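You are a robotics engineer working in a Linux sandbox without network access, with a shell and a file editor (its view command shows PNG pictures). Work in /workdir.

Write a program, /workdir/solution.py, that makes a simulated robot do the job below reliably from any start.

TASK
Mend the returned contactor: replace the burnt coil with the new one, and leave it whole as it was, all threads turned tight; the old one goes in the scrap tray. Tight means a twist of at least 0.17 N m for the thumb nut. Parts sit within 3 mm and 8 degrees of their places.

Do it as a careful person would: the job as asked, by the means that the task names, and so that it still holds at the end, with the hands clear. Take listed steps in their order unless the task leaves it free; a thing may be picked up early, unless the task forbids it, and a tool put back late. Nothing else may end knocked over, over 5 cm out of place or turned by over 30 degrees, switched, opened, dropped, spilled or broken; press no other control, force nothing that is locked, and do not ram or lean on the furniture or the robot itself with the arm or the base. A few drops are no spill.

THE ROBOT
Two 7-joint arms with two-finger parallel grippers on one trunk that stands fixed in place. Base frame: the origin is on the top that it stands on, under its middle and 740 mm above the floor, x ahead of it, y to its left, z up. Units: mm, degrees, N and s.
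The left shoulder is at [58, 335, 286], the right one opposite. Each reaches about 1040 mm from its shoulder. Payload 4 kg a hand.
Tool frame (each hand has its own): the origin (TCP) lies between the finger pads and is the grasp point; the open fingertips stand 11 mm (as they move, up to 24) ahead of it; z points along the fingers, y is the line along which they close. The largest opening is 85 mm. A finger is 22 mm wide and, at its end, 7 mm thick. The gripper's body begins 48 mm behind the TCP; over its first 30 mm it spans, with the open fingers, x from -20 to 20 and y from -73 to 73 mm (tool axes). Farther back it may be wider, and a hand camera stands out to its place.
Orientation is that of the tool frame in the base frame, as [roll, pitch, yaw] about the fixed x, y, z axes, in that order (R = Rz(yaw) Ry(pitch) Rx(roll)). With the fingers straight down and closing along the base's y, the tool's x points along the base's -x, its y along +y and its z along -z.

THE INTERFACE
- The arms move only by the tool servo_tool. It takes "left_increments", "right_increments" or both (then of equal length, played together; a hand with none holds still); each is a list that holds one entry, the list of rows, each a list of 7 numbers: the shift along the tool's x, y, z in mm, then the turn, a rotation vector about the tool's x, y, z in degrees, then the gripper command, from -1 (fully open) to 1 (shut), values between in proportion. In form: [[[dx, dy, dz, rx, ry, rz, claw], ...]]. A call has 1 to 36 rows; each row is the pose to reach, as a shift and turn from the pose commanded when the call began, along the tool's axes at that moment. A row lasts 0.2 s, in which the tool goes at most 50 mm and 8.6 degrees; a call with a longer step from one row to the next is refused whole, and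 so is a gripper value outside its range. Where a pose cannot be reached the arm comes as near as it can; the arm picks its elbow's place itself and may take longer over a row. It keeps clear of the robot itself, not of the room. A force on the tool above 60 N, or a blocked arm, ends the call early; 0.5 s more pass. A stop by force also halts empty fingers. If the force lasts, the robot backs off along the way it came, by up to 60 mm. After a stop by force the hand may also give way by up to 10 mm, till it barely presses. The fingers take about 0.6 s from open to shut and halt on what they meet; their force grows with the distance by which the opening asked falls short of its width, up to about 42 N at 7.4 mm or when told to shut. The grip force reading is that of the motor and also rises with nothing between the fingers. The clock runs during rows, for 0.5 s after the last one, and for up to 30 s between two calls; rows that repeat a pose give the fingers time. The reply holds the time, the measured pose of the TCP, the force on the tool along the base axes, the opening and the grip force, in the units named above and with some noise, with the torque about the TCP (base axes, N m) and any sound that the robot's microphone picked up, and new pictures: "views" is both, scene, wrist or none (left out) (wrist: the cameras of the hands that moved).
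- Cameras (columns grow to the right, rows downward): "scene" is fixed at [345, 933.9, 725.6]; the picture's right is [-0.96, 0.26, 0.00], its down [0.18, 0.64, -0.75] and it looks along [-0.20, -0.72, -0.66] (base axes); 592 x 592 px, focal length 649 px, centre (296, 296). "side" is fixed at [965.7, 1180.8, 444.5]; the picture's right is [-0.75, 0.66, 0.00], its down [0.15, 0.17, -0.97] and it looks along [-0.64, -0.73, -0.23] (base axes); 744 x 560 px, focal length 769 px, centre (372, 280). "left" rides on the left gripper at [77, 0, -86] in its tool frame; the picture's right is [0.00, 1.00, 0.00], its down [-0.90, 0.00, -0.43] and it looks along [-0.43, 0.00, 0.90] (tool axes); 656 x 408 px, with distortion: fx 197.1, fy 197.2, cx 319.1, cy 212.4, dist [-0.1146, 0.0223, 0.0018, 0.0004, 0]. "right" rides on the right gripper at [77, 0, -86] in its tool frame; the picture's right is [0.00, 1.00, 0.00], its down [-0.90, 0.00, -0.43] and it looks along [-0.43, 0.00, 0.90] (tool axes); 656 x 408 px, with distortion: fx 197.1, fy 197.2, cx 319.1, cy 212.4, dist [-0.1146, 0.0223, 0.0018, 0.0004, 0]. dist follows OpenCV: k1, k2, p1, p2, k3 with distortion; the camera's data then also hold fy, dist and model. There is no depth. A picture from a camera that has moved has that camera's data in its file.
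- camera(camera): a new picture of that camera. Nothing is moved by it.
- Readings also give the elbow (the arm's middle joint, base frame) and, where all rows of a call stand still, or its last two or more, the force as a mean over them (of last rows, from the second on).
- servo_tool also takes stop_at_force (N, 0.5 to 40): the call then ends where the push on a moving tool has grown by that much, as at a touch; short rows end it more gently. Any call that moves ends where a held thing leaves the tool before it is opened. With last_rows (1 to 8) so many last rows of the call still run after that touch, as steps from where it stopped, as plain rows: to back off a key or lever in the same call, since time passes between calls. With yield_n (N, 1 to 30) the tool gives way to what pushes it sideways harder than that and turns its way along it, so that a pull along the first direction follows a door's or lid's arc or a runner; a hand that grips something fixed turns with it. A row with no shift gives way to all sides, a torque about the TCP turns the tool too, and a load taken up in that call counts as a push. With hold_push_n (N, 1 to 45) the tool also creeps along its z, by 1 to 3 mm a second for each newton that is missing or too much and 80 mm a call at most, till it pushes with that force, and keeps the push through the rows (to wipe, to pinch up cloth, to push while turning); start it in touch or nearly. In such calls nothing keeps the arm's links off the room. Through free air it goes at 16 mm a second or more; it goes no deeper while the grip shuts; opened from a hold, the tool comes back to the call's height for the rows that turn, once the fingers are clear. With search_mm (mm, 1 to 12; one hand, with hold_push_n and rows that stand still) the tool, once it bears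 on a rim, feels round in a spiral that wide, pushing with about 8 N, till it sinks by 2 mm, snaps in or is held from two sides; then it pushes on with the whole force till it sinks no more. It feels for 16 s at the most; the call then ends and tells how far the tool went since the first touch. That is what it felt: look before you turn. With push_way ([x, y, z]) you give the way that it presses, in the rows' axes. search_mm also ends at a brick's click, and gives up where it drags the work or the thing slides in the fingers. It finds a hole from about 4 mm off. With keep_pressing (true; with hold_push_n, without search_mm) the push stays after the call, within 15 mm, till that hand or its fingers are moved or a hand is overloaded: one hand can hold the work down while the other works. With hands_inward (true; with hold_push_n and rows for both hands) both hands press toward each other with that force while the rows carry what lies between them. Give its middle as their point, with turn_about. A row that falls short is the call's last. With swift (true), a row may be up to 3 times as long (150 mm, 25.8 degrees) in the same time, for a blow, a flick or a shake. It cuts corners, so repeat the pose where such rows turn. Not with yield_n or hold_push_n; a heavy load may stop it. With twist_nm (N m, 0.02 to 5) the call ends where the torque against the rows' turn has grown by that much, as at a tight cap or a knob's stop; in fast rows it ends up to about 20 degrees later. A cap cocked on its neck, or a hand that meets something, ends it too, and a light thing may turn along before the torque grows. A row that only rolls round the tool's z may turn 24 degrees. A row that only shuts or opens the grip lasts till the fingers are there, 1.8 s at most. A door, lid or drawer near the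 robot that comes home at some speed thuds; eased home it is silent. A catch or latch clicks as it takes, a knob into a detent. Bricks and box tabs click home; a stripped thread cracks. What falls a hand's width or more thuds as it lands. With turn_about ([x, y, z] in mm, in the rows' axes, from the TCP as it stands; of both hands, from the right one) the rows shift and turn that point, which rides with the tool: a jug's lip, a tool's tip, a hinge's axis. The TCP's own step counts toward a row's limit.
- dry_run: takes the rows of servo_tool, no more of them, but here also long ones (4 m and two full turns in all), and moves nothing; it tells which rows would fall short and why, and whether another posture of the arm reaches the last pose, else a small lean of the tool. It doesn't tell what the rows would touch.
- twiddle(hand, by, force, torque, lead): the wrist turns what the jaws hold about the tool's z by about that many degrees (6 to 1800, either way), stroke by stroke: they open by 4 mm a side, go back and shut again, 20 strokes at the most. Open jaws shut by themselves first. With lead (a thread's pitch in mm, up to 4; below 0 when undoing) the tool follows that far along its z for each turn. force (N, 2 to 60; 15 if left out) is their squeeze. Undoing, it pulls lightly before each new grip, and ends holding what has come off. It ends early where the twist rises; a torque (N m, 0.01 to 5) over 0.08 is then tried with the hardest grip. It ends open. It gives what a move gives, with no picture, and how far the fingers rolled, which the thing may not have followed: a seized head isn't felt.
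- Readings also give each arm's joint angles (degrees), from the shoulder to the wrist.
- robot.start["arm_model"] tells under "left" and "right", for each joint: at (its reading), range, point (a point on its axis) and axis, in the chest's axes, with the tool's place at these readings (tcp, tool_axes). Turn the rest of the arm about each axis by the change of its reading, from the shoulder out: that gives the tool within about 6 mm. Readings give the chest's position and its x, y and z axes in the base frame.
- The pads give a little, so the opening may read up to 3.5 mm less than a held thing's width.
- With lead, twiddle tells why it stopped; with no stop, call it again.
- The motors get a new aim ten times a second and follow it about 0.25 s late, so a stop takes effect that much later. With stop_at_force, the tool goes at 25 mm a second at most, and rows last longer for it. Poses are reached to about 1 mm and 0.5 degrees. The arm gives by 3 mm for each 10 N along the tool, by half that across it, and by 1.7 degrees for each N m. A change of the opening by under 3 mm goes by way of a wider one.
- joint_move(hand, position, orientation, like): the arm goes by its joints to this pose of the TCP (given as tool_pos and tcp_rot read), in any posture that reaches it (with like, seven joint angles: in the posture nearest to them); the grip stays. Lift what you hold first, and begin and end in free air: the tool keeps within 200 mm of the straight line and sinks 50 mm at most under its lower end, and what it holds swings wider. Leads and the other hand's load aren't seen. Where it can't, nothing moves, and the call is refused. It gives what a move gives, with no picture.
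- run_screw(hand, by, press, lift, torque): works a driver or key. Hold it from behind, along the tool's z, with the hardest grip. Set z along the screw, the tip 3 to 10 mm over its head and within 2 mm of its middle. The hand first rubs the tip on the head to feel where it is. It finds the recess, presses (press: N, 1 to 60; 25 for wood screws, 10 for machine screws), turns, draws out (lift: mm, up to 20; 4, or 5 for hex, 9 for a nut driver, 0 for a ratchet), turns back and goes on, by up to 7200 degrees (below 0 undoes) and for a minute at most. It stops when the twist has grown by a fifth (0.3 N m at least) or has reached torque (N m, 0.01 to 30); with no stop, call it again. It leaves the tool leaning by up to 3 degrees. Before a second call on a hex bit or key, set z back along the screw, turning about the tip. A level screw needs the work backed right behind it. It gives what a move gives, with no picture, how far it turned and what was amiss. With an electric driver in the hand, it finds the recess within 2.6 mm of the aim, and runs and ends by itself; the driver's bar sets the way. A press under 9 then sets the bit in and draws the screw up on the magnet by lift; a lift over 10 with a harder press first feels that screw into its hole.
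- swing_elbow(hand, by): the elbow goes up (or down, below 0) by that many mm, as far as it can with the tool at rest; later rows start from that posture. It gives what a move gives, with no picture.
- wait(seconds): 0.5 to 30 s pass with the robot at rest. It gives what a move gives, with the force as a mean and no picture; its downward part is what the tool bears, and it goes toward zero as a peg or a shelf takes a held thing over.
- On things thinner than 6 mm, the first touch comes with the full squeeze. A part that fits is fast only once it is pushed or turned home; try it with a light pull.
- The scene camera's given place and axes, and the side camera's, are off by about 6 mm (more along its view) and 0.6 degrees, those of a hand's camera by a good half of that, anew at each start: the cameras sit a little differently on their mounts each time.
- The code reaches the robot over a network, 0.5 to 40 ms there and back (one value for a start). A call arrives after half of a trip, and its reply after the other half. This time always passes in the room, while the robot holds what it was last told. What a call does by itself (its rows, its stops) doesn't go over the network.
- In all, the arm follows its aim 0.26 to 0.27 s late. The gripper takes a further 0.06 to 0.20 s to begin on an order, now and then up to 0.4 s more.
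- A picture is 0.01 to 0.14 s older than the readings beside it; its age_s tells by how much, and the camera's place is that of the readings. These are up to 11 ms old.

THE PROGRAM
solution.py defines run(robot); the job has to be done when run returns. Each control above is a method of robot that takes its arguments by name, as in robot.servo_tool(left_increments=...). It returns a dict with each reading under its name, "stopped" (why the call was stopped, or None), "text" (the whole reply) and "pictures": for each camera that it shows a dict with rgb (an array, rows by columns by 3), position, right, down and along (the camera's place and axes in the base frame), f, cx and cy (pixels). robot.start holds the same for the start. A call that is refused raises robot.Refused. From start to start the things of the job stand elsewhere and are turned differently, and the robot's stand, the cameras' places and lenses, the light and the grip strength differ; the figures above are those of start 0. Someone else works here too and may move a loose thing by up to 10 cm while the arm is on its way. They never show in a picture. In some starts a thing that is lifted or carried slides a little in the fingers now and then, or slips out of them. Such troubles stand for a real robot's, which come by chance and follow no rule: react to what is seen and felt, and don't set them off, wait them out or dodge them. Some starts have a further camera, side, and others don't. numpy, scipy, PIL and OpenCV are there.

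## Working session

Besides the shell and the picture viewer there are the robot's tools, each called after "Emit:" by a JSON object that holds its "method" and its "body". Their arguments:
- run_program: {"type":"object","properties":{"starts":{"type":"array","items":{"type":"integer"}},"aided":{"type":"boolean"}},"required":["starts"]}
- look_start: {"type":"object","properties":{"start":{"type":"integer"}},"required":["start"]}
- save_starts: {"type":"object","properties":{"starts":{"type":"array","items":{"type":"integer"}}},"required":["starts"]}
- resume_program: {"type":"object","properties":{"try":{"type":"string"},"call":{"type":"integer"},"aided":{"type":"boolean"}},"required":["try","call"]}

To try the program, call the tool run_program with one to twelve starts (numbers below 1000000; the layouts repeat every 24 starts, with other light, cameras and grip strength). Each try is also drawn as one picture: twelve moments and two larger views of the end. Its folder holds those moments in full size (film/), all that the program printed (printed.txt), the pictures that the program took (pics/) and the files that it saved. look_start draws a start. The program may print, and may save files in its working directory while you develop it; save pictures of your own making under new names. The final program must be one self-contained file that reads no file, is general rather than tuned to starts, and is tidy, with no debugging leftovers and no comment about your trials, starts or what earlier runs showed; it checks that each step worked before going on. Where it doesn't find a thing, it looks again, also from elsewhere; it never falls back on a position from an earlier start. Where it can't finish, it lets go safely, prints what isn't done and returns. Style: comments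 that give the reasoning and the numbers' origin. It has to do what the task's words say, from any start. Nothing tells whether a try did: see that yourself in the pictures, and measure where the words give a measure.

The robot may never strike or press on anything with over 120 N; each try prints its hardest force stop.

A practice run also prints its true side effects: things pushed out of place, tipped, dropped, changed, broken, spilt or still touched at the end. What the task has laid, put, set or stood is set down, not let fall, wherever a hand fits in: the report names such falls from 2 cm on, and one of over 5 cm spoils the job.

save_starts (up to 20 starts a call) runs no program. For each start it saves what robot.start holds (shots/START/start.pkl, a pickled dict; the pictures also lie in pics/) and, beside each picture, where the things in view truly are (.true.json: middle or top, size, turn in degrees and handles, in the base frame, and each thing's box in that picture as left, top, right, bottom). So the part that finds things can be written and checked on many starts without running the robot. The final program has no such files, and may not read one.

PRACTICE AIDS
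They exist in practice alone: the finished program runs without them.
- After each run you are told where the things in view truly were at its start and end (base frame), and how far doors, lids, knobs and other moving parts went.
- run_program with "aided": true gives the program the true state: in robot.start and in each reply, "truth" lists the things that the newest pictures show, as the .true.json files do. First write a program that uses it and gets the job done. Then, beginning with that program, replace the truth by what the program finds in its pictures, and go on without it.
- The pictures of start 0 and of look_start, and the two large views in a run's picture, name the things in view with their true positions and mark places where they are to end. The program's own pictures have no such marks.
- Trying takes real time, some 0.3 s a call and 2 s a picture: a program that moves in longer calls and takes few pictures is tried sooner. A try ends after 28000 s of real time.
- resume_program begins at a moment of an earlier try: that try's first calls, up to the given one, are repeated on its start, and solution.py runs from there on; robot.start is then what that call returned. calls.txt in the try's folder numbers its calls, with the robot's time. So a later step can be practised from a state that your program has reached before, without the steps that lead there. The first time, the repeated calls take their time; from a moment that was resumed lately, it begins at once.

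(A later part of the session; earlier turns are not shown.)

```bash
cd /workdir && cat src/e_cell.py
```

```text
# ---------------------------------------------------------------------------
# The work cell: where everything is, and how it is found.
# ---------------------------------------------------------------------------

SEEN = 0.5      # the least quality (see Cell.quality) at which a thing counts as recognised
FAINT = 0.35    # enough for one that is expected there: in the hand's shadow, pale parts hardly show
BESIDE = 130    # within this distance a part may be in the way of the hand that takes another


def resting_attitudes(shape):
    """One rotation for each face of the hull that the shape can lie on, upright first."""
    hull, attitudes = ConvexHull(shape.hull), [np.eye(3)]
    for corners, plane in zip(shape.hull[hull.simplices], hull.equations):
        sides = np.roll(corners, 1, axis=0) - corners
        inside = np.cross(unit(sides), shape.centre - corners) @ plane[:3]
        if min(-inside.min(), inside.max()) < 1 and all(angle_between(-R[2], plane[:3]) > 12 for R in attitudes):
            attitudes.append(swing(plane[:3], -Z))
    return attitudes


class Item(Thing):
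    """A thing that can be searched for. symmetry is the turn about z that leaves it looking the same."""

    def __init__(self, name, shape, telltales, symmetry=360):
        super().__init__(name, shape)
        self.telltales, self.symmetry, self.sure = telltales, symmetry, False
        self.faces = self.attitudes = [np.eye(3)]
        self.enough = 0.8 if shape is NUT else SEEN    # any brass patch looks a little like a nut

    def settled(self, R):
        """The rotation in which it comes to rest when let go in R."""
        face = max(self.faces, key=lambda face: face[2] @ R[2])
        return swing(R @ face[2], Z) @ R

    def headings(self, attitudes, step=15):
        """The attitudes turned every way about the vertical, without those that look alike."""
        return [rot(yaw * Z) @ R for R in attitudes
                for yaw in range(0, self.symmetry if abs(R[2, 2]) > 0.99 else 360, step)]


class Part(Item):
    """A part of the contactor.

    seat: its place in the housing. entry: how far above the seat it meets the first tight spot.
    grip: the TCP in its frame when it is held for fitting, across y.
    pinches: (axis, point) for the lines across which the fingers can hold it."""

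    def __init__(self, name, shape, telltales, symmetry, seat, entry, grip, pinches):
        super().__init__(name, shape, telltales, symmetry)
        self.seat, self.entry, self.grip, self.pinches = frame(seat), entry, grip, pinches
        self.fitted = self.seat    # its pose in the housing, or None while it is out
        self.faces = resting_attitudes(shape)
        self.attitudes = self.distinct(self.faces)
        # A nut may go on at any turn; the other parts go back the way round that they were.
        self.spins = [rot(turn * Z) for turn in range(0, 360, symmetry if shape is NUT else 360)]

    def alike(self, R, other):
        """Whether two attitudes differ only by a turn that the part's symmetry hides."""
        return any(angle_between(rot(turn * Z) @ R[2], other[2]) < 16 for turn in range(0, 360, self.symmetry))

    def fallen(self, pose):
        """Where it comes to rest when let go with its lowest corner on the ground."""
        corners, R = apply(pose, self.shape.hull), pose[:3, :3]
        return turned(pose, rotvec(self.settled(R) @ R.T), corners[corners[:, 2].argmin()])

    def standard(self, R):
        """Of the rotations that would do equally well, always the same one."""
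        return max(R @ self.spins, key=lambda R: 10 * R[2, 0] + 3 * R[2, 1] + R[0, 0] + 0.3 * R[1, 0])

    def distinct(self, attitudes):
        kept = []
        for R in attitudes:
            if not any(self.alike(R, other) for other in kept):
                kept.append(R)
        return kept


def make_coil(name, shape, telltales):
    return Part(name, shape, telltales, 360, (0, 0, 25), 20, (0, -1.5, 33),
                [(Y, (0, -1.5, 21)), (X, (0, 0, 15.5)), (Z, (0, 0, 15.5))])


def make_nut(side):
    return Part('thumb nut', NUT, {'brass': 1}, 30, (34 * side, 0, 102), 12, (0, 0, 27.5),
                [(Y, (0, 0, 11.5)), (Z, (0, 0, 8.5))])


class Cell:
    def __init__(self, robot):
        self.robot, self.reply = robot, dict(robot.start)
        self.arms = [Arm(self, 'left'), Arm(self, 'right')]
        self.worker = None    # the arm that works on the contactor
        self.jig, self.housing = Thing('jig', JIG), Thing('housing', HOUSING)
        self.tray = Item('scrap tray', TRAY, {'red': 1}, 180)
        self.board = Item('board', BOARD, {'blue': 1}, 180)
        self.leaflet, self.easel = Thing('leaflet', LEAFLET), Thing('easel', LEAFLET_STAND)
        self.burnt_coil = make_coil('burnt coil', BURNT_COIL, {'brown': 1})
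        self.new_coil = make_coil('new coil', NEW_COIL, {'copper': 1, 'yellow': 0.3})
        self.new_coil.fitted = None
        self.armature = Part('armature', ARMATURE, {'red': 1, 'steel': 0.3}, 180, (0, 0, 49), 14, (0, 0, 40),
                             [(Y, (0, 0, 29.5)), (X, (0, 0, 16)), (Z, (0, 0, 21.1))])
        self.head = Part('head', HEAD, {'red': 2, 'brass': 2, 'black': 0.3}, 180, (0, 0, 56), 20, (0, 0, 36),
                         [(Y, (0, 0, 23)), (Z, (0, 0, 23))])
        self.nuts = [make_nut(1), make_nut(-1)]
        self.parts = [*self.nuts, self.head, self.armature, self.burnt_coil, self.new_coil]
        self.overview = []    # the pictures of the first look round
        self.bench = None     # the jig's pose as first found, which tells how the bench stands

    def call(self, control, **arguments):
        reply = getattr(self.robot, control)(**arguments)
        self.reply.update(reply)
        return reply

    def things_but(self, *skipped):
        """The things whose place is known, without those in a hand."""
        skipped += tuple(arm.held for arm in self.arms)
        things = (self.jig, self.housing, self.tray, self.board, self.leaflet, self.easel, *self.parts)
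        return [thing for thing in things if thing.pose is not None and thing not in skipped]

    def fixtures(self):
        return [*STAND, *(arm.column for arm in self.arms)]

    def bounds(self):
        return [] if self.bench is None else [Thing('bounds', BOUNDS, self.bench)]

    def contactor(self):
        return [self.jig, self.housing, *(part for part in self.parts if part.fitted is not None)]

    def assembly(self, *base):
        """The housing with the parts now in it, as one rigid thing."""
        shape = Shape(HOUSING.solids, *base, *(part.shape.at(part.fitted[:3, 3]) for part in self.contactor()[2:]))
        item = Item('contactor', shape, {'yellow': 1, 'brass': 1})
        item.pose = self.housing.pose
        return item

    def place_housing(self, pose):
        self.housing.pose = pose
        for part in self.contactor()[2:]:
            part.pose = pose @ part.fitted

    def room_view(self, picture):
        robot = [thing for arm in self.arms for thing in (*arm.links(), arm.fingers())]
        return View(picture, Camera(), robot + self.fixtures())

    # -- keeping the arms apart -----------------------------------------------

    def make_way(self, arm, goal):
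        """Sends the other arm off if it stands where this one is going."""
        other = arm.other
        tools = np.array(arm.leg(arm.polar(arm.aim), arm.polar(goal), 60, 45))
        tools = np.vstack([tools, shifted(tools, 100 * Z)])
        on_way = arm.spheres(tools, 85), arm.link_spheres(tools)
        ends = [shifted(end, rise * Z) for end in (arm.aim, goal) for rise in (-100, -50, 0, 50)]
        at_ends = arm.spheres(np.array(ends), 85)

        def room(links):
            """At the ends, which may be right beside the other shoulder, and between them."""
            return gaps(*at_ends, links).min(), min(gaps(*spheres, links[2:]).min() for spheres in on_way)

        def cost(links, turn):
            there, between = room(links)
            return 5 * max(0, 35 - there) + max(0, 90 - between) + 0.2 * abs(turn) + 3 * max(0, 20 - at_work(links))

        def at_work(links):
            """The worker will be back at the contactor before long."""
            if arm is not self.worker:
                return 20
            outward = down(bearing(self.housing.centre - arm.shoulder))
            over = np.array([frame(self.housing.centre + rise * Z, outward) for rise in (30, 70, 110)])
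            return gaps(*arm.spheres(over, 85), links).min()

        there, between = room([*other.links(), other.fingers()])
        if there > 30 and between > 30:
            return
        now, things = other.polar(other.aim)[0], self.things_but()
        costs = np.array([cost(links, other.polar(rest)[0] - now) for rest, links in other.rests])
        rests = np.array([rest for rest, _ in other.rests])
        costs[other.clearance(rests, 85, things) < 40] = np.inf
        costs[(rests[:, 0, 3] < 0) & (np.abs(rests[:, 1, 3]) < 250)] += 100    # behind the stand it gets shut in
        staying = cost(other.links(), 0) - 8 if between > 30 else np.inf
        for best in np.argsort(costs)[:4]:
            if costs[best] < staying and other.try_travel(rests[best], right_of_way=False):
                return other.raise_elbow()

    def untangle(self):
        """For when the arms keep blocking each other. The second may free the first."""
        for arm in self.arms * 2:
            arm.barred.clear()
            arm.unwind()

    # -- looking ----------------------------------------------------------------

    def viewpoints(self, arm, point, height, count):
        """Tool poses from which the arm's camera sees the point from differing sides, and their cost."""
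        outward = unit((point - arm.shoulder) * (1, 1, 0))
        options = list(itertools.product(range(0, 360, 30), (0, -70, 70, -140, 140, -250), (0, 45, 100)))
        tools = np.array([frame(point + shift * outward + (height + rise) * Z, down(heading))
                          for heading, shift, rise in options])
        eyes = tools[:, :3, 3] + tools[:, :3, :3] @ arm.lens
        sight = np.einsum('nij,ni->nj', tools[:, :3, :3], unit(point - eyes))
        # The camera looks 25 degrees inward; from 35 on, the fingers come into its picture.
        inward, aside = np.degrees(np.arctan2(-sight[:, 0], sight[:, 2])), np.abs(sight[:, 1])
        good = (inward > -8) & (inward < 33) & (aside < 0.65) & (arm.posture(tools)[3] > 0)
        good[good] = arm.clearance(tools[good], 85, self.things_but()) > 16
        lines = point + np.linspace(0.05, 1, 12)[:, None] * (eyes - point)[:, None]
        good &= gaps(lines, 0, self.fixtures()) > 8
        # Close to its own column the upper arm tends to flip over.
        cost = (norm(eyes - point) / 6 + angle_between(tools[:, :3, 0], arm.aim[:3, 0]) / 30 + arm.crowding(tools) / 2
                + np.maximum(0, 240 - norm((tools[:, :3, 3] - arm.shoulder)[:, :2])) / 6)
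        chosen = []
        while good.any() and len(chosen) < count:
            novelty = np.min([angle_between(eyes - point, eyes[i] - point) for i in chosen] or [0], axis=0)
            chosen.append(np.argmin(np.where(good, cost - np.minimum(novelty, 40), np.inf)))
            good &= norm(eyes - eyes[chosen[-1]]) > 50
        return tools[chosen], cost[chosen].sum() + 100 * (count - len(chosen))

    def look_at(self, point, height, count, arms=None):
        """Pictures of a point from several sides, by the arm that sees it best."""
        arms = arms or [arm for arm in self.arms if arm.held] or self.arms
        offers = [(*self.viewpoints(arm, point, height, count), arm) for arm in arms]
        tools, _, arm = min(offers, key=lambda offer: offer[1] + 60 * (offer[2] is not self.worker))
        if not arm.held and arm.opening < 85:
            arm.set_fingers(85)
        tools = sorted(tools, key=lambda tool: arm.polar(tool)[5], reverse=bool(arm.polar(arm.aim)[5] > 0))
        views = []
        for tool in tools:
            if arm.try_travel(tool):
                views.append(arm.look())
        return views

    def quality(self, thing, views, others=None):
        edges, colours = agreement(thing, views, self.things_but(thing) if others is None else others)
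        return edges + 0.5 * colours

    def bare(self, points):
        """Which of the points showed as bare bench in the first look round."""
        bare = np.zeros(points.shape[:-1], bool)
        for view in self.overview:
            uv, inside = view.project(points[~bare])
            light, red, yellow = np.moveaxis(colour_of(sample(view.tone, uv)), -1, 0)
            hidden = view.trace([], points[~bare])[1] >= 0
            bare[~bare] = inside & ~hidden & (np.abs(light) < 0.4) & (np.hypot(red, yellow) < 0.05)
        return bare

    def supports(self, item, centre, radius):
        """The heights of the surfaces near a point."""
        heights = [0]
        for thing, height in ((self.tray, 4), (self.board, 8), (self.jig, 10)):
            if thing is not item and thing.pose is not None:
                if thing.shape.distance(apply(inv(thing.pose), centre * (1, 1, 0))) < radius:
                    heights.append(height)
        return heights

    def seats(self, part):
        """The poses of a part in the housing: home, and caught a little above."""
        return [self.housing.pose @ part.seat @ frame(rise * Z) for rise in (0, 6, 12)]

    def overlap(self, thing, others):
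        """A penalty for sticking in other things, beyond the fifth that the filled-in hollows of the models explain."""
        points = apply(thing.pose, load_spheres(thing.shape)[:, :3])
        inside = gaps(points[:, None], 0, [other for other in others if other is not self.easel]) < 0
        return 2 * max(0, inside.mean() - 0.2)

    def recognise(self, item, views, centre, radius, others):
        """The best pose of the item near centre, and its quality."""
        trial, shape = Thing(item.name, item.shape), item.shape
        loose = isinstance(item, Part)
        supports = self.supports(item, centre, radius) if loose else [0]

        def refined(pose, spread=FREE if loose else LEVEL):
            trial.pose = pose
            fit(trial, views, others, spread)
            return self.quality(trial, views, others) - (self.overlap(trial, others) if loose else 0), trial.pose

        def best_of(attitudes, heights, count):
            poses, _ = propose(shape, attitudes, views, others, centre, radius, heights, count)
            return max(map(refined, poses), key=lambda result: result[0])

        results = [best_of(item.headings(item.attitudes), supports, 6 if loose else 2)]
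        # Where it was last seen, and its seat, are the likeliest places.
        for guess in [item.pose] * (item.pose is not None) + (self.seats(item) if loose else []):
            if norm((apply(guess, shape.centre) - centre)[:2]) < radius:
                score, pose = refined(guess)
                results.append((score + 0.03, pose))
        if loose and max(score for score, _ in results) < item.enough + 0.2:
            # It may lean on something, or lie askew in the housing.
            tilts = item.distinct([swing(unit(d), Z) for d in itertools.product((-1, -0.4, 0, 0.4, 1), repeat=3)
                                   if max(map(abs, d)) == 1])
            inside = HOUSING.distance(apply(inv(self.housing.pose), centre * (1, 1, 0) + 15 * Z)) < 25
            results.append(best_of(item.headings(tilts, 24), range(0, 110 if inside else 25, 5), 8))
        score, pose = max(results, key=lambda result: result[0])
        if item is self.new_coil:
            # Only the colours of its terminals and label tell it from the same coil turned over.
            turns = [refined(pose @ turned(np.eye(4), 180 * axis, 15.5 * Z))[1] for axis in (0 * X, X, Y, Z)]
            pose = max(turns, key=lambda turn: np.dot(agreement(Thing('', shape, turn), views, others), (0.3, 1)))

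        # A part that seems to lie nearly flat on a known surface most likely does so exactly.
        R = item.settled(pose[:3, :3])
        flat = turned(pose, rotvec(R @ pose[:3, :3].T), apply(pose, shape.centre))
        above = min(apply(flat, shape.hull)[:, 2].min() - np.array(supports), key=abs)
        if loose and angle_between(R[2], pose[2, :3]) < 9 and abs(above) < 4:
            flat_score, flat = refined(shifted(flat, -above * Z), LEVEL)
            load = load_spheres(shape)
            propped = gaps(apply(flat, load[:, :3])[None], load[:, 3], others)[0] < 5
            if flat_score > score - (0.06 if propped else 0.2):
                pose = flat
        return pose, score

    def examine(self, item, point, others):
        """Has a close look at a place, and takes the item's pose from it if it is there."""
        top = max(item.shape.radius, 40)
        views = self.look_at(point, top + 35, 3 if isinstance(item, Part) else 2)
        if not views:
            return False
        pose, score = self.recognise(item, views, point, 35, others)
        if score > item.enough:
            # Of the poses that look alike, the one nearest to the last known is the likeliest.
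            last = pose if item.pose is None else item.pose
            item.pose = max((pose @ frame(R=rot(turn * Z)) for turn in range(0, 360, item.symmetry)),
                            key=lambda pose: np.trace(pose[:3, :3].T @ last[:3, :3]))
            item.sure = True
        return score > item.enough

    def candidates(self, item, views, others, centre, radius, wanted=lambda place: True):
        """Poses in which wide pictures seem to show the item, the likeliest first, with scores."""
        shape, found = item.shape, []
        height = 90 if item.name == 'contactor' and self.head.fitted is not None else 15
        size = min(shape.radius, 45 if height > 15 else 90)
        places = seeds(item.telltales, size, height, views, others, centre, radius)
        for seed in [place for place in places if self.on_bench(place) and wanted(place)][:8]:
            poses, score = propose(shape, item.headings(item.attitudes, 20), views, others, seed,
                                   max(25, 0.6 * shape.radius), [0], 1)
            found.append((score, poses[0]))
        return sorted(found, key=lambda candidate: -candidate[0])

    def search(self, item, others=None):
        """Finds an item: where it was last seen, then in widening circles round that place."""
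        others = self.things_but(item) if others is None else others
        origin = (self.housing if item.pose is None else item).centre * (1, 1, 0)
        rings = [(0, 0)] + [(d, turn) for d in (240, 450, 700) for turn in (180, 0, 270, 60, 120, 225, 315)]
        examined = np.zeros((0, 2))

        def fresh(point):
            """A place gets a second chance, as other sides may be open to view by then."""
            return (norm(examined - point[:2]) < 40).sum() < 2

        for distance, turn in rings:
            place = origin + self.bench[:3, :3] @ rot(turn * Z) @ (distance * X)
            place += np.clip(-self.from_edge(place), 0, 100) * self.bench[:3, 1]    # back over the edge, if near
            views = self.look_at(place, 220, 2) if self.on_bench(place) else []
            if distance == 0:
                views.append(self.room_view(self.robot.camera(camera='scene')['pictures']['scene']))
            found = self.candidates(item, views, others, place, 400, fresh) if views else []
            points = [apply(pose, item.shape.centre) for score, pose in found[:3] if score > 0.25 * max(found[0][0], 1)]
            if isinstance(item, Part) and distance == 0 and norm(origin - self.housing.centre * (1, 1, 0)) < 200:
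                points.insert(min(1, len(points)), self.housing.centre + 10 * Z)    # it may have fallen back in
            for point in points:
                if fresh(point):
                    examined = np.vstack([examined, point[:2]])
                    if self.examine(item, point, others):
                        return
        raise Stuck(f'the {item.name} is nowhere to be seen')

    def from_edge(self, points):
        """How far inside the bench's front edge: the jig faces it from about 235 mm, as the pictures show."""
        return apply(inv(self.bench), points)[..., 1] + 235

    def on_bench(self, point):
        """Whether a point is worth a look: inside the bounds, and not far beyond the edge."""
        if self.bench is None:
            return True
        along, back, _ = apply(inv(self.bench), point)
        return -750 < along < 1050 and back < 500 and self.from_edge(point) > -20

    def on_jig(self, part, margin=0):
        return JIG.distance(apply(inv(self.jig.pose), part.centre * (1, 1, 0) + 5 * Z)) < margin

    def out_of_the_way(self, part):
        """Down on the bench, and too low or too far off to meet the hand that works on the contactor."""
        tall = apply(part.pose, part.shape.hull)[:, 2].max() > 65    # the fingers' links pass at 73 mm
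        return part.centre[2] < 55 and not self.on_jig(part, 70 if tall else 15)

    def locate(self, part):
        """Makes sure of a part's pose, and of whether it sits in the housing."""
        part.fitted, others = None, self.things_but(part)
        # It may last have been seen in the air.
        place = np.minimum(part.centre, (np.inf, np.inf, part.seat[2, 3] + 25 if self.on_jig(part) else 10))
        if not self.examine(part, place, others):
            self.search(part)
        local = inv(self.housing.pose) @ part.pose
        off = local[:3, 3] - part.seat[:3, 3]
        if norm(off[:2]) < 3 and -3 < off[2] < 9 and tilt_of(local) < 6:
            part.fitted = local

    def neighbours(self, part):
        """The part, and the loose ones that lie beside it."""
        return [part] + [other for other in self.parts if other is not part and other.fitted is None
                         and other.pose is not None and norm(other.centre - part.centre) < BESIDE]

    def confirm(self, item, views, enough=FAINT):
        """Corrects the pose of a thing that should be about where it was. Returns how far it was off."""
        before, others = item.pose, self.things_but(item)
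        fit(item, views, others, LEVEL)
        moved = norm(apply(before, item.shape.centre) - item.centre)
        if self.quality(item, views, others) < enough or moved > 8:
            item.pose, item.sure = before, False
            raise Mishap(f'the {item.name} is not where it was')
        return moved

    def track_contactor(self, views):
        """The jig is loose on the bench and the housing has play in it, so both are measured anew."""
        others = self.things_but(*self.contactor())
        whole = self.assembly(JIG.solids)
        fit(whole, views, others, LEVEL, (8, 5, 3))
        if self.quality(whole, views, others) < 0.8 * SEEN:
            whole.pose = self.housing.pose
            self.search(whole, others)
            self.jig.pose = whole.pose
            self.place_housing(whole.pose)
            raise Mishap('the contactor has been moved')
        self.jig.pose = whole.pose
        self.place_housing(whole.pose)
        top = self.assembly()
        fit(top, views, [self.jig, *others], (1, 1, 0.01, 0.01, 0.01, 1), (3, 2, 2))
        self.place_housing(top.pose)
        fit(self.jig, views, self.things_but(self.jig), LEVEL, (2, 2))

    # -- the first look round -----------------------------------------------------

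    def survey(self):
        """Finds the contactor and what stands round it, and calibrates the hand cameras."""
        views = self.overview
        views += [self.room_view(picture) for name, picture in self.robot.start['pictures'].items()
                  if name in ('scene', 'side')]
        whole = self.assembly(JIG.solids)
        # 370 mm is above everything on the bench. The second round looks from other bearings.
        for turn in (0, -40, 40):
            for arm in self.arms:
                start = arm.polar(arm.aim)
                for roll in np.array([110, 0, -110]) * np.copysign(1, start[5]):
                    tool = arm.from_polar([start[0] + turn * (1 + (turn > 0)), 370, 370, 0, 0, roll])
                    if arm.try_travel(tool, right_of_way=False):
                        views.append(arm.look())
                        # The pads are in every picture, and tell where the camera sits on the hand.
                        bare = copy.copy(views[-1])
                        bare.near = []
                        fit(Thing('pads', PADS, arm.pose), [bare], [], FIXED, (10, 6, 3, 2), calibrate=0.05)
            found = self.candidates(whole, views, [], np.array([250.0, 100, 0]), 700)
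            if found and found[0][0] > 2:
                break
        else:
            raise Stuck('the contactor is nowhere to be seen')
        whole.pose = found[0][1]
        fit(whole, views, [], LEVEL)
        self.bench = self.jig.pose = whole.pose
        self.place_housing(whole.pose)

        above = np.array([self.housing.pose @ frame((x, 0, z), down(0)) for x in (-34, 34) for z in (58, 200)])
        self.worker = max(self.arms, key=lambda arm: -np.abs(norm(above[:, :2, 3] - arm.shoulder[:2]) - 480).max())
        self.find_surroundings()
        views += self.look_at(self.housing.centre, 270, 3, [self.worker])
        self.find_surroundings()

        close = self.look_at(self.housing.centre + 30 * Z, 75, 4, [self.worker])
        whole, others = self.assembly(JIG.solids), self.things_but(*self.contactor())
        fit(whole, close, others, LEVEL, (8, 5, 3))
        self.place_housing(whole.pose)
        self.jig.pose = whole.pose
        for _ in range(2):
            self.track_contactor(close)
            top = self.assembly()
            fit(top, close, [self.jig, *others], LEVEL, (3, 2), calibrate=0.5)
            self.place_housing(top.pose)
            fit(self.jig, close, self.things_but(self.jig), LEVEL, (3, 2), calibrate=0.5)
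        views += close
        for part in self.contactor()[2:]:
            part.sure = True

    def find_surroundings(self):
        """The leaflet, the tray, the board and the new coil, as far as the wide pictures show them."""
        views, middle = self.overview, self.housing.centre
        others, options = self.things_but(self.leaflet, self.easel), []
        for seed in seeds({'brass': 1}, 60, 58, views, others, middle, 520)[:5]:
            attitudes = [rot(yaw * Z) @ LEAFLET_LEAN for yaw in range(0, 360, 15)]
            # The panel's lower edge is 24 mm up the sheet.
            poses, _ = propose(LEAFLET_PANEL, attitudes, views, others, seed, 70, [24 * LEAFLET_LEAN[2, 1]], 1)
            trial = Thing('leaflet', LEAFLET, poses[0])
            fit(trial, views, others, LEVEL, (6, 4, 2))
            options.append((self.quality(trial, views, others), trial.pose))
        score, pose = max(options, key=lambda option: option[0], default=(0, None))
        if score > 0.6 * SEEN:
            self.leaflet.pose, self.easel.pose = pose, pose @ frame(R=LEAFLET_LEAN.T)
        for item in (self.tray, self.board, self.new_coil):
            others = self.things_but(item)
            found = self.candidates(item, views, others, middle, 620)
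            item.pose = found[0][1] if found and found[0][0] > 1 else None
            if item.pose is not None and item is not self.new_coil:
                turns = []
                for turn in (0, 90):    # the board is nearly square
                    item.pose = turned(found[0][1], turn * Z, apply(found[0][1], item.shape.centre))
                    fit(item, views, others, LEVEL)
                    turns.append((self.quality(item, views, others), item.pose))
                item.pose = max(turns, key=lambda option: option[0])[1]
```

```bash
cd /workdir && sed -n 1,400p src/f_job.py
```

```text
# ---------------------------------------------------------------------------
# Planning one pick and place.
# ---------------------------------------------------------------------------

# grasp: the tool's pose in the part's frame. goal: where the part goes. last: whether that ends its journey.
Grasp = namedtuple('Grasp', 'arm pose width opening cost')
Step = namedtuple('Step', 'grasp goal last')
Nudge = namedtuple('Nudge', 'arm tool shift on_top')
NUDGE = 45       # takes a part out of a corner
LIFT = 55        # a carried part clears small unknown things
MOVE = 200       # the cost of one more move; other costs are scaled to about a millimetre of risk each
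SLIDE = 30       # so far a part can slide before it leaves the pads
LEANS = (0, -15, 15, -30, 30, -38, 38, -45, 45, -51, 51)


def width_across(shape, axis):
    return np.ptp(shape.hull @ axis)


def resting(part, R, place=(0, 0, 0)):
    """The pose with this rotation in which the part stands on that place."""
    hull = (part.shape.hull - part.shape.centre) @ R.T
    return frame(place - R @ part.shape.centre - hull[:, 2].min() * Z, R)


def fitting_holds(part):
    """The grasps from above in which a part goes into and out of the housing, as in holds()."""
    # A slight lean, which still clears the studs, keeps the camera off a column beside the work.
    return [[(frame(part.grip, down(heading) @ rot(lean * Y)), width_across(part.shape, Y), 4.0 * lean)]
            for heading in range(0, 360, min(part.symmetry, 180)) for lean in (0, 7)]


@functools.lru_cache
def holds(part, up):
    """Lists of (grasp, width, cost) for a part with that side up. Each list is one way of
    holding the hand, with ever less of the part between the pads."""
    shape, pinches, up = part.shape, part.pinches, unit(up)
    groups = fitting_holds(part) if angle_between(up, Z) < 25 else []
    if shape is NUT:    # any diameter will do that is level
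        axes = [unit(np.cross(up, Z))] if abs(up[2]) < 0.97 else [rot(turn * Z) @ X for turn in range(0, 180, 30)]
        pinches = [(axis, pinches[0][1]) for axis in axes] + pinches[1:]
    for (axis, point), side, lean in itertools.product(pinches, (1, -1), LEANS):
        if abs(up @ axis) > 0.7:
            continue
        width, y = width_across(shape, axis), side * axis
        z = rot(lean * y) @ unit(np.cross(y, np.cross(y, up)))
        x = np.cross(y, z)
        # The pads are 37 mm long; near the bench only their lower corner can reach the part.
        surface = 100 - shape.cast(point - 100 * z, z[None])[0][0] if shape is HEAD else 0
        tips = [point + min(overlap, 30 - surface) * z + aside * x * np.sign(up @ x)
                for overlap, aside in ((11, 0), (6, 0), (3, 4), (2, 7))]
        R, cost = np.column_stack([x, y, z]), 30 + 0.3 * abs(lean)
        groups.append([(frame(tip - fingertip(width) * z, R), width, cost + 12 * k) for k, tip in enumerate(tips)])
    return groups


def releases(part, grasp):
    """The attitudes in which a part in this grasp can be let go on the bench, and their costs.

    Let go short of lying flat, it tips the rest of the way itself, which spares the hand some lean."""
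    axis, corners, ups = grasp.pose[:3, 1], part.shape.hull - part.shape.balance, []
    for face in sorted(part.faces, key=lambda face: abs(face[2] @ axis)):
        up = unit(face[2] - (face[2] @ axis) * axis)
        if abs(face[2] @ axis) > 0.3 or any(angle_between(up, other) < 20 for other in ups):
            continue
        ups.append(up)
        # It falls back to this face for as long as tilting it raises its centre of mass.
        tilts = {way: [rot(way * tilt * axis) @ up for tilt in range(0, 44, 4)] for way in (1, -1)}
        limits = {way: 4 * np.argmin(np.r_[np.diff((corners @ np.transpose(tilted)).min(0)) < 0, False])
                  for way, tilted in tilts.items()}
        way = max(tilts, key=lambda way: -tilts[way][1] @ grasp.pose[:3, 2])
        for tilt in (0, 12, 24):
            if tilt <= max(0, limits[way] - 10):
                yield swing(tilts[way][tilt // 4], Z), 3 * tilt + 3 * max(0, 24 - min(limits.values()))


class Planner:
    def __init__(self, cell):
        self.cell = cell
        self.bad_spots, self.nudged = [], []

    def spots(self, part):
        """Free places on the bench, and their costs: near the contactor, but with room round them."""
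        cell = self.cell
        local = np.array(list(itertools.product(range(-680, 681, 20), range(-160, 381, 20), [0])), float)
        places, reach = apply(cell.bench, local) * (1, 1, 0), norm(part.shape.size[:2]) / 2
        things = cell.things_but(part) + cell.fixtures()
        low, high = (gaps(places[:, None] + height * Z, reach, things) for height in (5, 100))
        free = low > 22
        for spot, radius in self.bad_spots:
            free &= norm(places[:, :2] - spot[:2]) > reach + radius
        # Unknown things and the bench's edge show as something other than bare bench.
        rings = places[:, None, None] + np.array([[rot(turn * Z) @ X * r for turn in range(0, 360, 20)]
                                                  for r in (reach / 2, reach + 15, 90, 130)])
        bare = cell.bare(rings)
        free &= bare[:, :2].mean((1, 2)) > 0.85
        cost = (0.5 * norm(local) + (1 - bare.mean(2)) @ (400, 400, 150, 100)
                + 2 * np.maximum(0, 55 - low) + 1.5 * np.maximum(0, 110 - high))
        cost += 2 * np.maximum(0, 205 - cell.from_edge(places))    # a dropped part may roll that far
        # The arms are cramped near their columns, and have to squeeze past the stand to get behind it.
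        cost += 3 * np.maximum(0, 180 - np.min([norm(places[:, :2] - arm.shoulder[:2]) for arm in cell.arms], axis=0))
        cost += 2 * np.maximum(0, -places[:, 0] - 30)
        picked = []
        for i in np.flatnonzero(free)[np.argsort(cost[free])]:
            if not picked or norm(places[picked] - places[i]).min() > (35 if len(picked) < 30 else 70):
                picked.append(i)
        return places[picked], cost[picked]

    def stops(self, part, grasp, spots, ahead):
        """Poses on the bench for a part in this grasp, and their costs. ahead() rates the attitude it is let go in."""
        places, costs = spots
        options = [(R, cost + ahead(R)) for R, cost in releases(part, grasp)
                   if angle_between(R @ grasp.pose[:3, 2], -Z) < MAX_TILT]
        options = [(resting(part, self.cell.jig.pose[:3, :3] @ rot(yaw * Z) @ R), cost)
                   for R, cost in options if np.isfinite(cost) for yaw in range(0, 360, 30)]
        poses = np.tile(np.reshape([pose for pose, _ in options], (-1, 1, 4, 4)), (1, len(places), 1, 1))
        poses[..., :3, 3] += places
        return poses.reshape(-1, 4, 4), np.add.outer([cost for _, cost in options], costs).ravel()

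    def goals(self, part, grasp, where, spots):
        """The poses that would end the journey of a part in this grasp, and their costs."""
        cell = self.cell
        if where == 'aside':    # if it can be, upright, and so that the same move in reverse brings it back
            return self.stops(part, grasp, spots, lambda R: MOVE * sum(S[2, 2] <= 0.99 for S in (R, part.settled(R))))
        if where == 'seat':
            fits = (grasp.arm is cell.worker and grasp.pose[2, 2] < -0.98 and norm(grasp.pose[:3, 3] - part.grip) < 7
                    and (abs(grasp.pose[1, 1]) > 0.9 or part.shape is NUT))
            poses = [cell.housing.pose @ part.seat @ frame(R=spin) for spin in part.spins if fits]
            return np.reshape(poses, (-1, 4, 4)), np.zeros(len(poses))
        # In the tray any side may be up.
        local = np.array(list(itertools.product((0, -16, 16, -32, 32), (0, -18, 18), [4])), float)
        return self.stops(part, grasp, (apply(cell.tray.pose, local), norm(local)), lambda R: 0)

    def obstacles(self, part, in_housing):
        """The fingers are known to fit round a part that is in its place."""
        return self.cell.things_but(part, *(self.cell.contactor() if in_housing else []))

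    def grasps(self, part, pose, tried):
        """The ways to take the part where it lies, without those in tried, to which they are added."""
        cell, up = self.cell, tuple(pose[2, :3].round(3))
        fitted = part.fitted is not None and pose is part.pose
        groups = fitting_holds(part) if fitted else holds(part, up)
        group, grips, widths, costs = map(np.array, zip(*[(k, *option) for k, g in enumerate(groups) for option in g]))
        things, tools, found = self.obstacles(part, fitted), pose @ grips, {}
        for arm in [cell.worker] if fitted else cell.arms:
            room = np.min([arm.posture(t)[3] for t in (tools, backed(tools, APPROACH), shifted(tools, 50 * Z))], axis=0)
            new, crowding = np.array([(arm, up, k) not in tried for k in group]), arm.crowding(tools)
            doubts = arm.doubts(backed(tools, APPROACH))
            new &= fitted | (doubts < 3)
            for width in set(widths[new & (room > 0)]):
                some = np.flatnonzero(new & (room > 0) & (widths == width))
                some = some[arm.lowest(tools[some], width) > 0.8]
                some = some[arm.clearance(tools[some], width, things) > 0.8] if len(some) else some
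                for play in (22, 14, 8, 5):
                    if not len(some):
                        break
                    opening = min(85, width + play)
                    gap = arm.run_out(tools[some], opening, things)
                    free = (gap.min(0) > 1.5) & (gap[-1] > 6)
                    for i, least in zip(some[free], gap.min(0)[free]):
                        cost = (costs[i] + 2 * (22 - play) + 3 * max(0, 12 - least) + 3 * max(0, 12 - room[i])
                                + 2 * crowding[i] + 40 * (arm is not cell.worker) + MOVE * doubts[i])
                        found.setdefault((arm, up, group[i]), []).append(Grasp(arm, grips[i], width, opening, cost))
                    some = some[~free]
        tried.update(found)
        return [min(options, key=lambda grasp: grasp.cost) for options in found.values()]

    def steps(self, part, pose, grasp, goals, costs, in_housing=False):
        """Those of the goals that the arm can take the part to from its pose, with their costs, the cheapest first."""
        if not len(goals):
            return
        arm, things, tools = grasp.arm, self.obstacles(part, in_housing), goals @ grasp.pose
        # Leaning fingers may meet the surface just before the part does; it then drops the rest.
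        floor = (goals[:, 2, :3] @ part.shape.hull.T).min(1) + goals[:, 2, 3]
        drop = np.maximum(0, floor - arm.lowest(tools, grasp.width))
        tools[:, 2, 3] += drop
        ways = [shifted(tools, 100 * Z)] if in_housing else [shifted(tools, LIFT * Z), backed(tools, APPROACH)]
        _, _, roll, room = arm.posture(tools)
        room = np.min([room, *(arm.posture(way)[3] for way in ways)], axis=0)
        rolled, lean = np.abs(roll - arm.posture((pose @ grasp.pose)[None])[2]), angle_between(tools[:, :3, 2], -Z)
        total = (costs + grasp.cost + 3 * np.maximum(0, 12 - room) + 8 * drop + 3 * arm.crowding(tools)
                 + rolled / 8 + lean / 2 + MOVE * arm.doubts(ways[0]))
        if in_housing and part.shape is NUT:    # from the side, the stud shows under the nut
            total += 30 * np.abs(tools[:, :3, 0] @ self.cell.housing.pose[:3, 0])
        order = np.argsort(total)
        order = order[(room[order] > 0) & (drop[order] < 3.5)]
        for start in range(0, len(order), 24):
            some = order[start:start + 24]
            gap = arm.run_out(tools[some], grasp.opening, things)
            for i in some[(gap[0] > 2.5) & (gap[1:].min(0) > 7)]:
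                yield total[i], tools[i] @ inv(grasp.pose)

    def plan(self, part, where, held=None):
        """The first of the fewest moves that bring the part there, or None (a best-first search)."""
        spots, queue, tried, visited, counter = self.spots(part), [], set(), set(), itertools.count()

        def ahead(R):
            """The moves that are left at least, overrated so that the search heads for the goal."""
            return 3 * MOVE * (1 + (where == 'seat') * np.ceil((angle_between(part.settled(R)[2], Z) - 1) / 110))

        def offer(steps, grasp, last, spent, first):
            for cost, goal in itertools.islice(steps, 1):
                heapq.heappush(queue, (spent + cost, next(counter), Step(grasp, goal, last), steps, spent, first))

        def expand(pose, grasps, spent, first):
            for grasp in grasps:
                goals = self.goals(part, grasp, where, spots)
                offer(self.steps(part, pose, grasp, *goals, where == 'seat'), grasp, True, spent, first)
            if not any(entry[2].last for entry in queue):
                for grasp in grasps:
                    stops = self.stops(part, grasp, spots, ahead)
                    offer(self.steps(part, pose, grasp, *stops), grasp, False, spent, first)

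        expand(part.pose, [held] if held else self.grasps(part, part.pose, set()), 0, None)
        while queue and len(visited) < 2500 and next(counter) < 60000:
            _, _, step, steps, spent, first = heapq.heappop(queue)
            if step.last:
                return first or step
            offer(steps, step.grasp, False, spent, first)
            place = apply(part.fallen(step.goal), part.shape.centre) * (1, 1, 0)
            rest = resting(part, part.standard(part.settled(step.goal[:3, :3])), place)
            key = (*np.rint(place / 10), *np.rint(4 * rest[:3, :3].ravel()))
            if key not in visited:
                visited.add(key)
                expand(rest, self.grasps(part, rest, tried), spent + MOVE, first or step)
        return None

    def ways_out(self, part):
        """The directions in which a part could be slid toward free bench, with their costs, the cheapest first."""
        things, load = self.cell.things_but(part) + self.cell.fixtures(), load_spheres(part.shape)
        ways = np.array([rot(turn * Z) @ X for turn in range(0, 360, 15)])
        body = apply(part.pose, load[:, :3]) + 2 * Z
        swept = np.array([gaps(body + share * NUDGE * ways[:, None], load[:, 3], things) for share in (0, 0.2, 0.5, 1)])
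        places, costs = self.spots(part)
        costs = (norm(part.centre + NUDGE * ways[:, None] - places) + 0.15 * costs).min(1, initial=1000)
        costs += 8 * np.maximum(0, np.minimum(swept[0], 0) - swept[1:]).sum(0)
        return [(costs[i], ways[i]) for i in np.argsort(costs)]

    def nudge(self, part):
        """How the shut fingertips can move a part that no grasp fits, or None.

        They push it from behind if there is room for them, and else drag it by its top."""
        cell, things, corners = self.cell, self.cell.things_but(part), apply(part.pose, part.shape.hull)
        leans = [0 * X] + [lean * rot(side * Z) @ X for lean in (18, 34, 48) for side in range(0, 360, 30)]
        hands = np.array([frame(R=rot(lean) @ down(heading)) for lean in leans for heading in range(0, 360, 30)])
        points, radii = cell.worker.spheres(hands, 0)
        lowest = (points[..., 2] - radii).argmin(1)
        hands[:, :3, 3] = radii[lowest, None] * Z - points[np.arange(len(hands)), lowest]    # their tips at the origin
        eye = part.centre + 100 * Z
        top = eye - min(100, part.shape.cast(apply(inv(part.pose), eye), -part.pose[2:3, :3])[0][0]) * Z
        options = []
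        for (cost, way), arm, on_top in itertools.product(self.ways_out(part)[:9], cell.arms, (False, True)):
            behind = 0 if on_top else ((part.centre - corners) @ way).max() + 15
            tools = shifted(hands, top if on_top else part.centre - behind * way - 3 * Z)
            shift = (NUDGE + 10 * (not on_top)) * way
            cost += 30 * on_top + 40 * (arm is not cell.worker)
            cost += 60 * sum(norm(place - part.centre) < 12 and way @ earlier > 0.8 and on_top == mode
                             for place, earlier, mode in self.nudged)
            if options and cost > min(option[0] for option in options):
                continue
            path = np.array([tools, backed(tools, APPROACH), shifted(tools, shift / 2), shifted(tools, shift)])
            gap = np.minimum(12, np.min([arm.posture(poses)[3] for poses in path], axis=0))
            for poses, obstacles in zip(path, [things + [part] * (not on_top)] * 2 + [things] * 2):
                if (gap > 1.5).any():
                    gap[gap > 1.5] = np.minimum(gap[gap > 1.5], arm.clearance(poses[gap > 1.5], 0, obstacles))
            risks = (3 * (12 - gap) + 0.3 * angle_between(tools[:, :3, 2], -Z) + 2 * arm.crowding(tools)
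                     + MOVE * arm.doubts(path[1]))
            options += [(cost + risks[i], Nudge(arm, tools[i], shift, on_top)) for i in np.flatnonzero(gap > 1.5)]
        if not options:
            return None
        nudge = min(options, key=lambda option: option[0])[1]
        self.nudged.append((part.centre, unit(nudge.shift), nudge.on_top))
        return nudge


# ---------------------------------------------------------------------------
# The job.
# ---------------------------------------------------------------------------

THREAD = 6.2     # turns between a tight nut and a free one; the pitch is 1 mm
TIGHT = 0.25     # N m: three times the reading's noise above the 0.17 asked
FIRM = 5         # a nut is turned on for so many small steps at that twist, as the twist eases when left alone


class Job:
    def __init__(self, robot):
        self.cell = Cell(robot)
        self.planner = Planner(self.cell)
        self.grasp, self.hold_in_doubt = None, False
        self.cornered = Counter()    # how often there was no way to take a part

    def persist(self, action, *arguments, tries=20):
        """Repeats an action till it ends without a mishap."""
        for arm in self.cell.arms:
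            arm.barred, arm.missed = [], []
        blocked = 0
        for _ in range(tries):
            try:
                return action(*arguments)
            except (Mishap, self.cell.robot.Refused) as mishap:
                trouble = mishap
            print(f'Trying again: {trouble}.')
            self.withdraw()
            blocked += isinstance(trouble, NoWay)
            if blocked == 2:
                blocked = -1
                with contextlib.suppress(Mishap):
                    self.cell.untangle()
        raise Stuck(str(trouble))

    def withdraw(self):
        """Lets things come to rest, and takes empty hands straight back out of wherever they are."""
        self.cell.call('wait', seconds=1.5)
        for arm in self.cell.arms:
            with contextlib.suppress(Mishap):
                arm.aim = arm.pose
                if not arm.held and arm.opening < arm.reading('grip_width') - 1:
                    arm.set_fingers(arm.reading('grip_width') + 12)
                for _ in range(0 if arm.held else 4):
                    tools = np.array([arm.aim, backed(arm.aim, 30)])
                    now, then = arm.clearance(tools, arm.opening, self.cell.things_but())
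                    if now > 25 or then < min(now, 8) - 3 or arm.aim[2, 3] > 200:
                        break
                    arm.slide(tools[1], 10)

    # -- picking and placing ------------------------------------------------------

    def measure(self, part, arm):
        """Checks from the hand that a part is still where it was. Returns how far it was off."""
        view, before = arm.look(), part.centre
        if part.fitted is None:
            return self.cell.confirm(part, [view])
        self.cell.track_contactor([view])
        self.cell.confirm(part, [view])
        return norm(part.centre - before)

    def close_in(self, part, grasp):
        """Brings the open fingers round a part, looking before and after in case it has been moved."""
        arm = grasp.arm
        if abs(arm.opening - grasp.opening) > 1:
            arm.set_fingers(grasp.opening)
        above = max(APPROACH, 145 - part.pose[2, 3] - part.grip[2] if part.fitted is not None else 0)
        arm.travel(backed(part.pose @ grasp.pose, above))
        self.measure(part, arm)
        tool = part.pose @ grasp.pose
        arm.slide(backed(tool, above), 5)
        if arm.slide(tool, 5, force=5) and norm(arm.pose[:3, 3] - tool[:3, 3]) > 3:
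            # A falling part may have knocked others about.
            for doubtful in self.cell.neighbours(part):
                doubtful.sure = False
            if part.fitted is None:
                arm.barred.append(tool)
            raise Mishap(f'the fingers met something beside the {part.name}')
        if self.measure(part, arm) > 3:
            raise Mishap(f'the {part.name} has shifted')
        if norm((part.pose @ grasp.pose - arm.pose)[:3, 3]) > 1:
            arm.slide(part.pose @ grasp.pose, 1, force=5)

    def take(self, part, grasp):
        """Shuts the fingers on the part, which that centres between them."""
        arm = grasp.arm
        miss = (inv(arm.pose) @ part.pose @ grasp.pose)[:3, 3] * (1, 0, 1)
        # The pads give, so the opening may read up to 3.5 mm under the part's width.
        if not -6 < arm.set_fingers(grasp.width - SQUEEZE) - grasp.width < 2.5:
            arm.set_fingers(grasp.opening)
            part.sure = False
            raise Mishap(f'the fingers did not close on the {part.name}')
        arm.held, arm.hold = part, shifted(inv(grasp.pose), miss)
        self.grasp, self.hold_in_doubt = grasp, False

    def pick(self, part, grasp):
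        self.close_in(part, grasp)
        self.take(part, grasp)
        self.lift(grasp.arm)

    def lift(self, arm):
        """Straight up: out of the housing and over its studs, or off the bench."""
        part, cell = arm.held, self.cell
        low = apply(part.pose, part.shape.hull)[:, 2].min()
        inside = HOUSING.distance(apply(inv(cell.housing.pose), part.centre * (1, 1, 0) + 15 * Z)) < 15
        clear = max(130, low + 10) if inside else low + LIFT
        goal = shifted(arm.aim, (clear - low) * Z)
        part.fitted = None
        if inside:
            arm.slide(shifted(arm.aim, min(part.entry + 3, clear - low) * Z), 3)
        arm.slide(goal, 10)
        # A part that has slid in the fingers hangs too low to be carried off.
        seen = self.check_hold(arm, arm.look())
        sag = clear - apply(part.pose, part.shape.hull)[:, 2].min() if seen else SLIDE * inside
        if sag > 3:
            arm.slide(shifted(arm.aim, sag * Z), 5)

    def check_hold(self, arm, view):
        """Measures how the part sits in the fingers, as it may have slid. Says whether that could be seen."""
        part, tool, others = arm.held, arm.pose, self.cell.things_but()
        if angle_between(part.centre - view.eye, -Z) < 18:    # a slide along the line of sight does not show
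            return False
        view = copy.copy(view)
```

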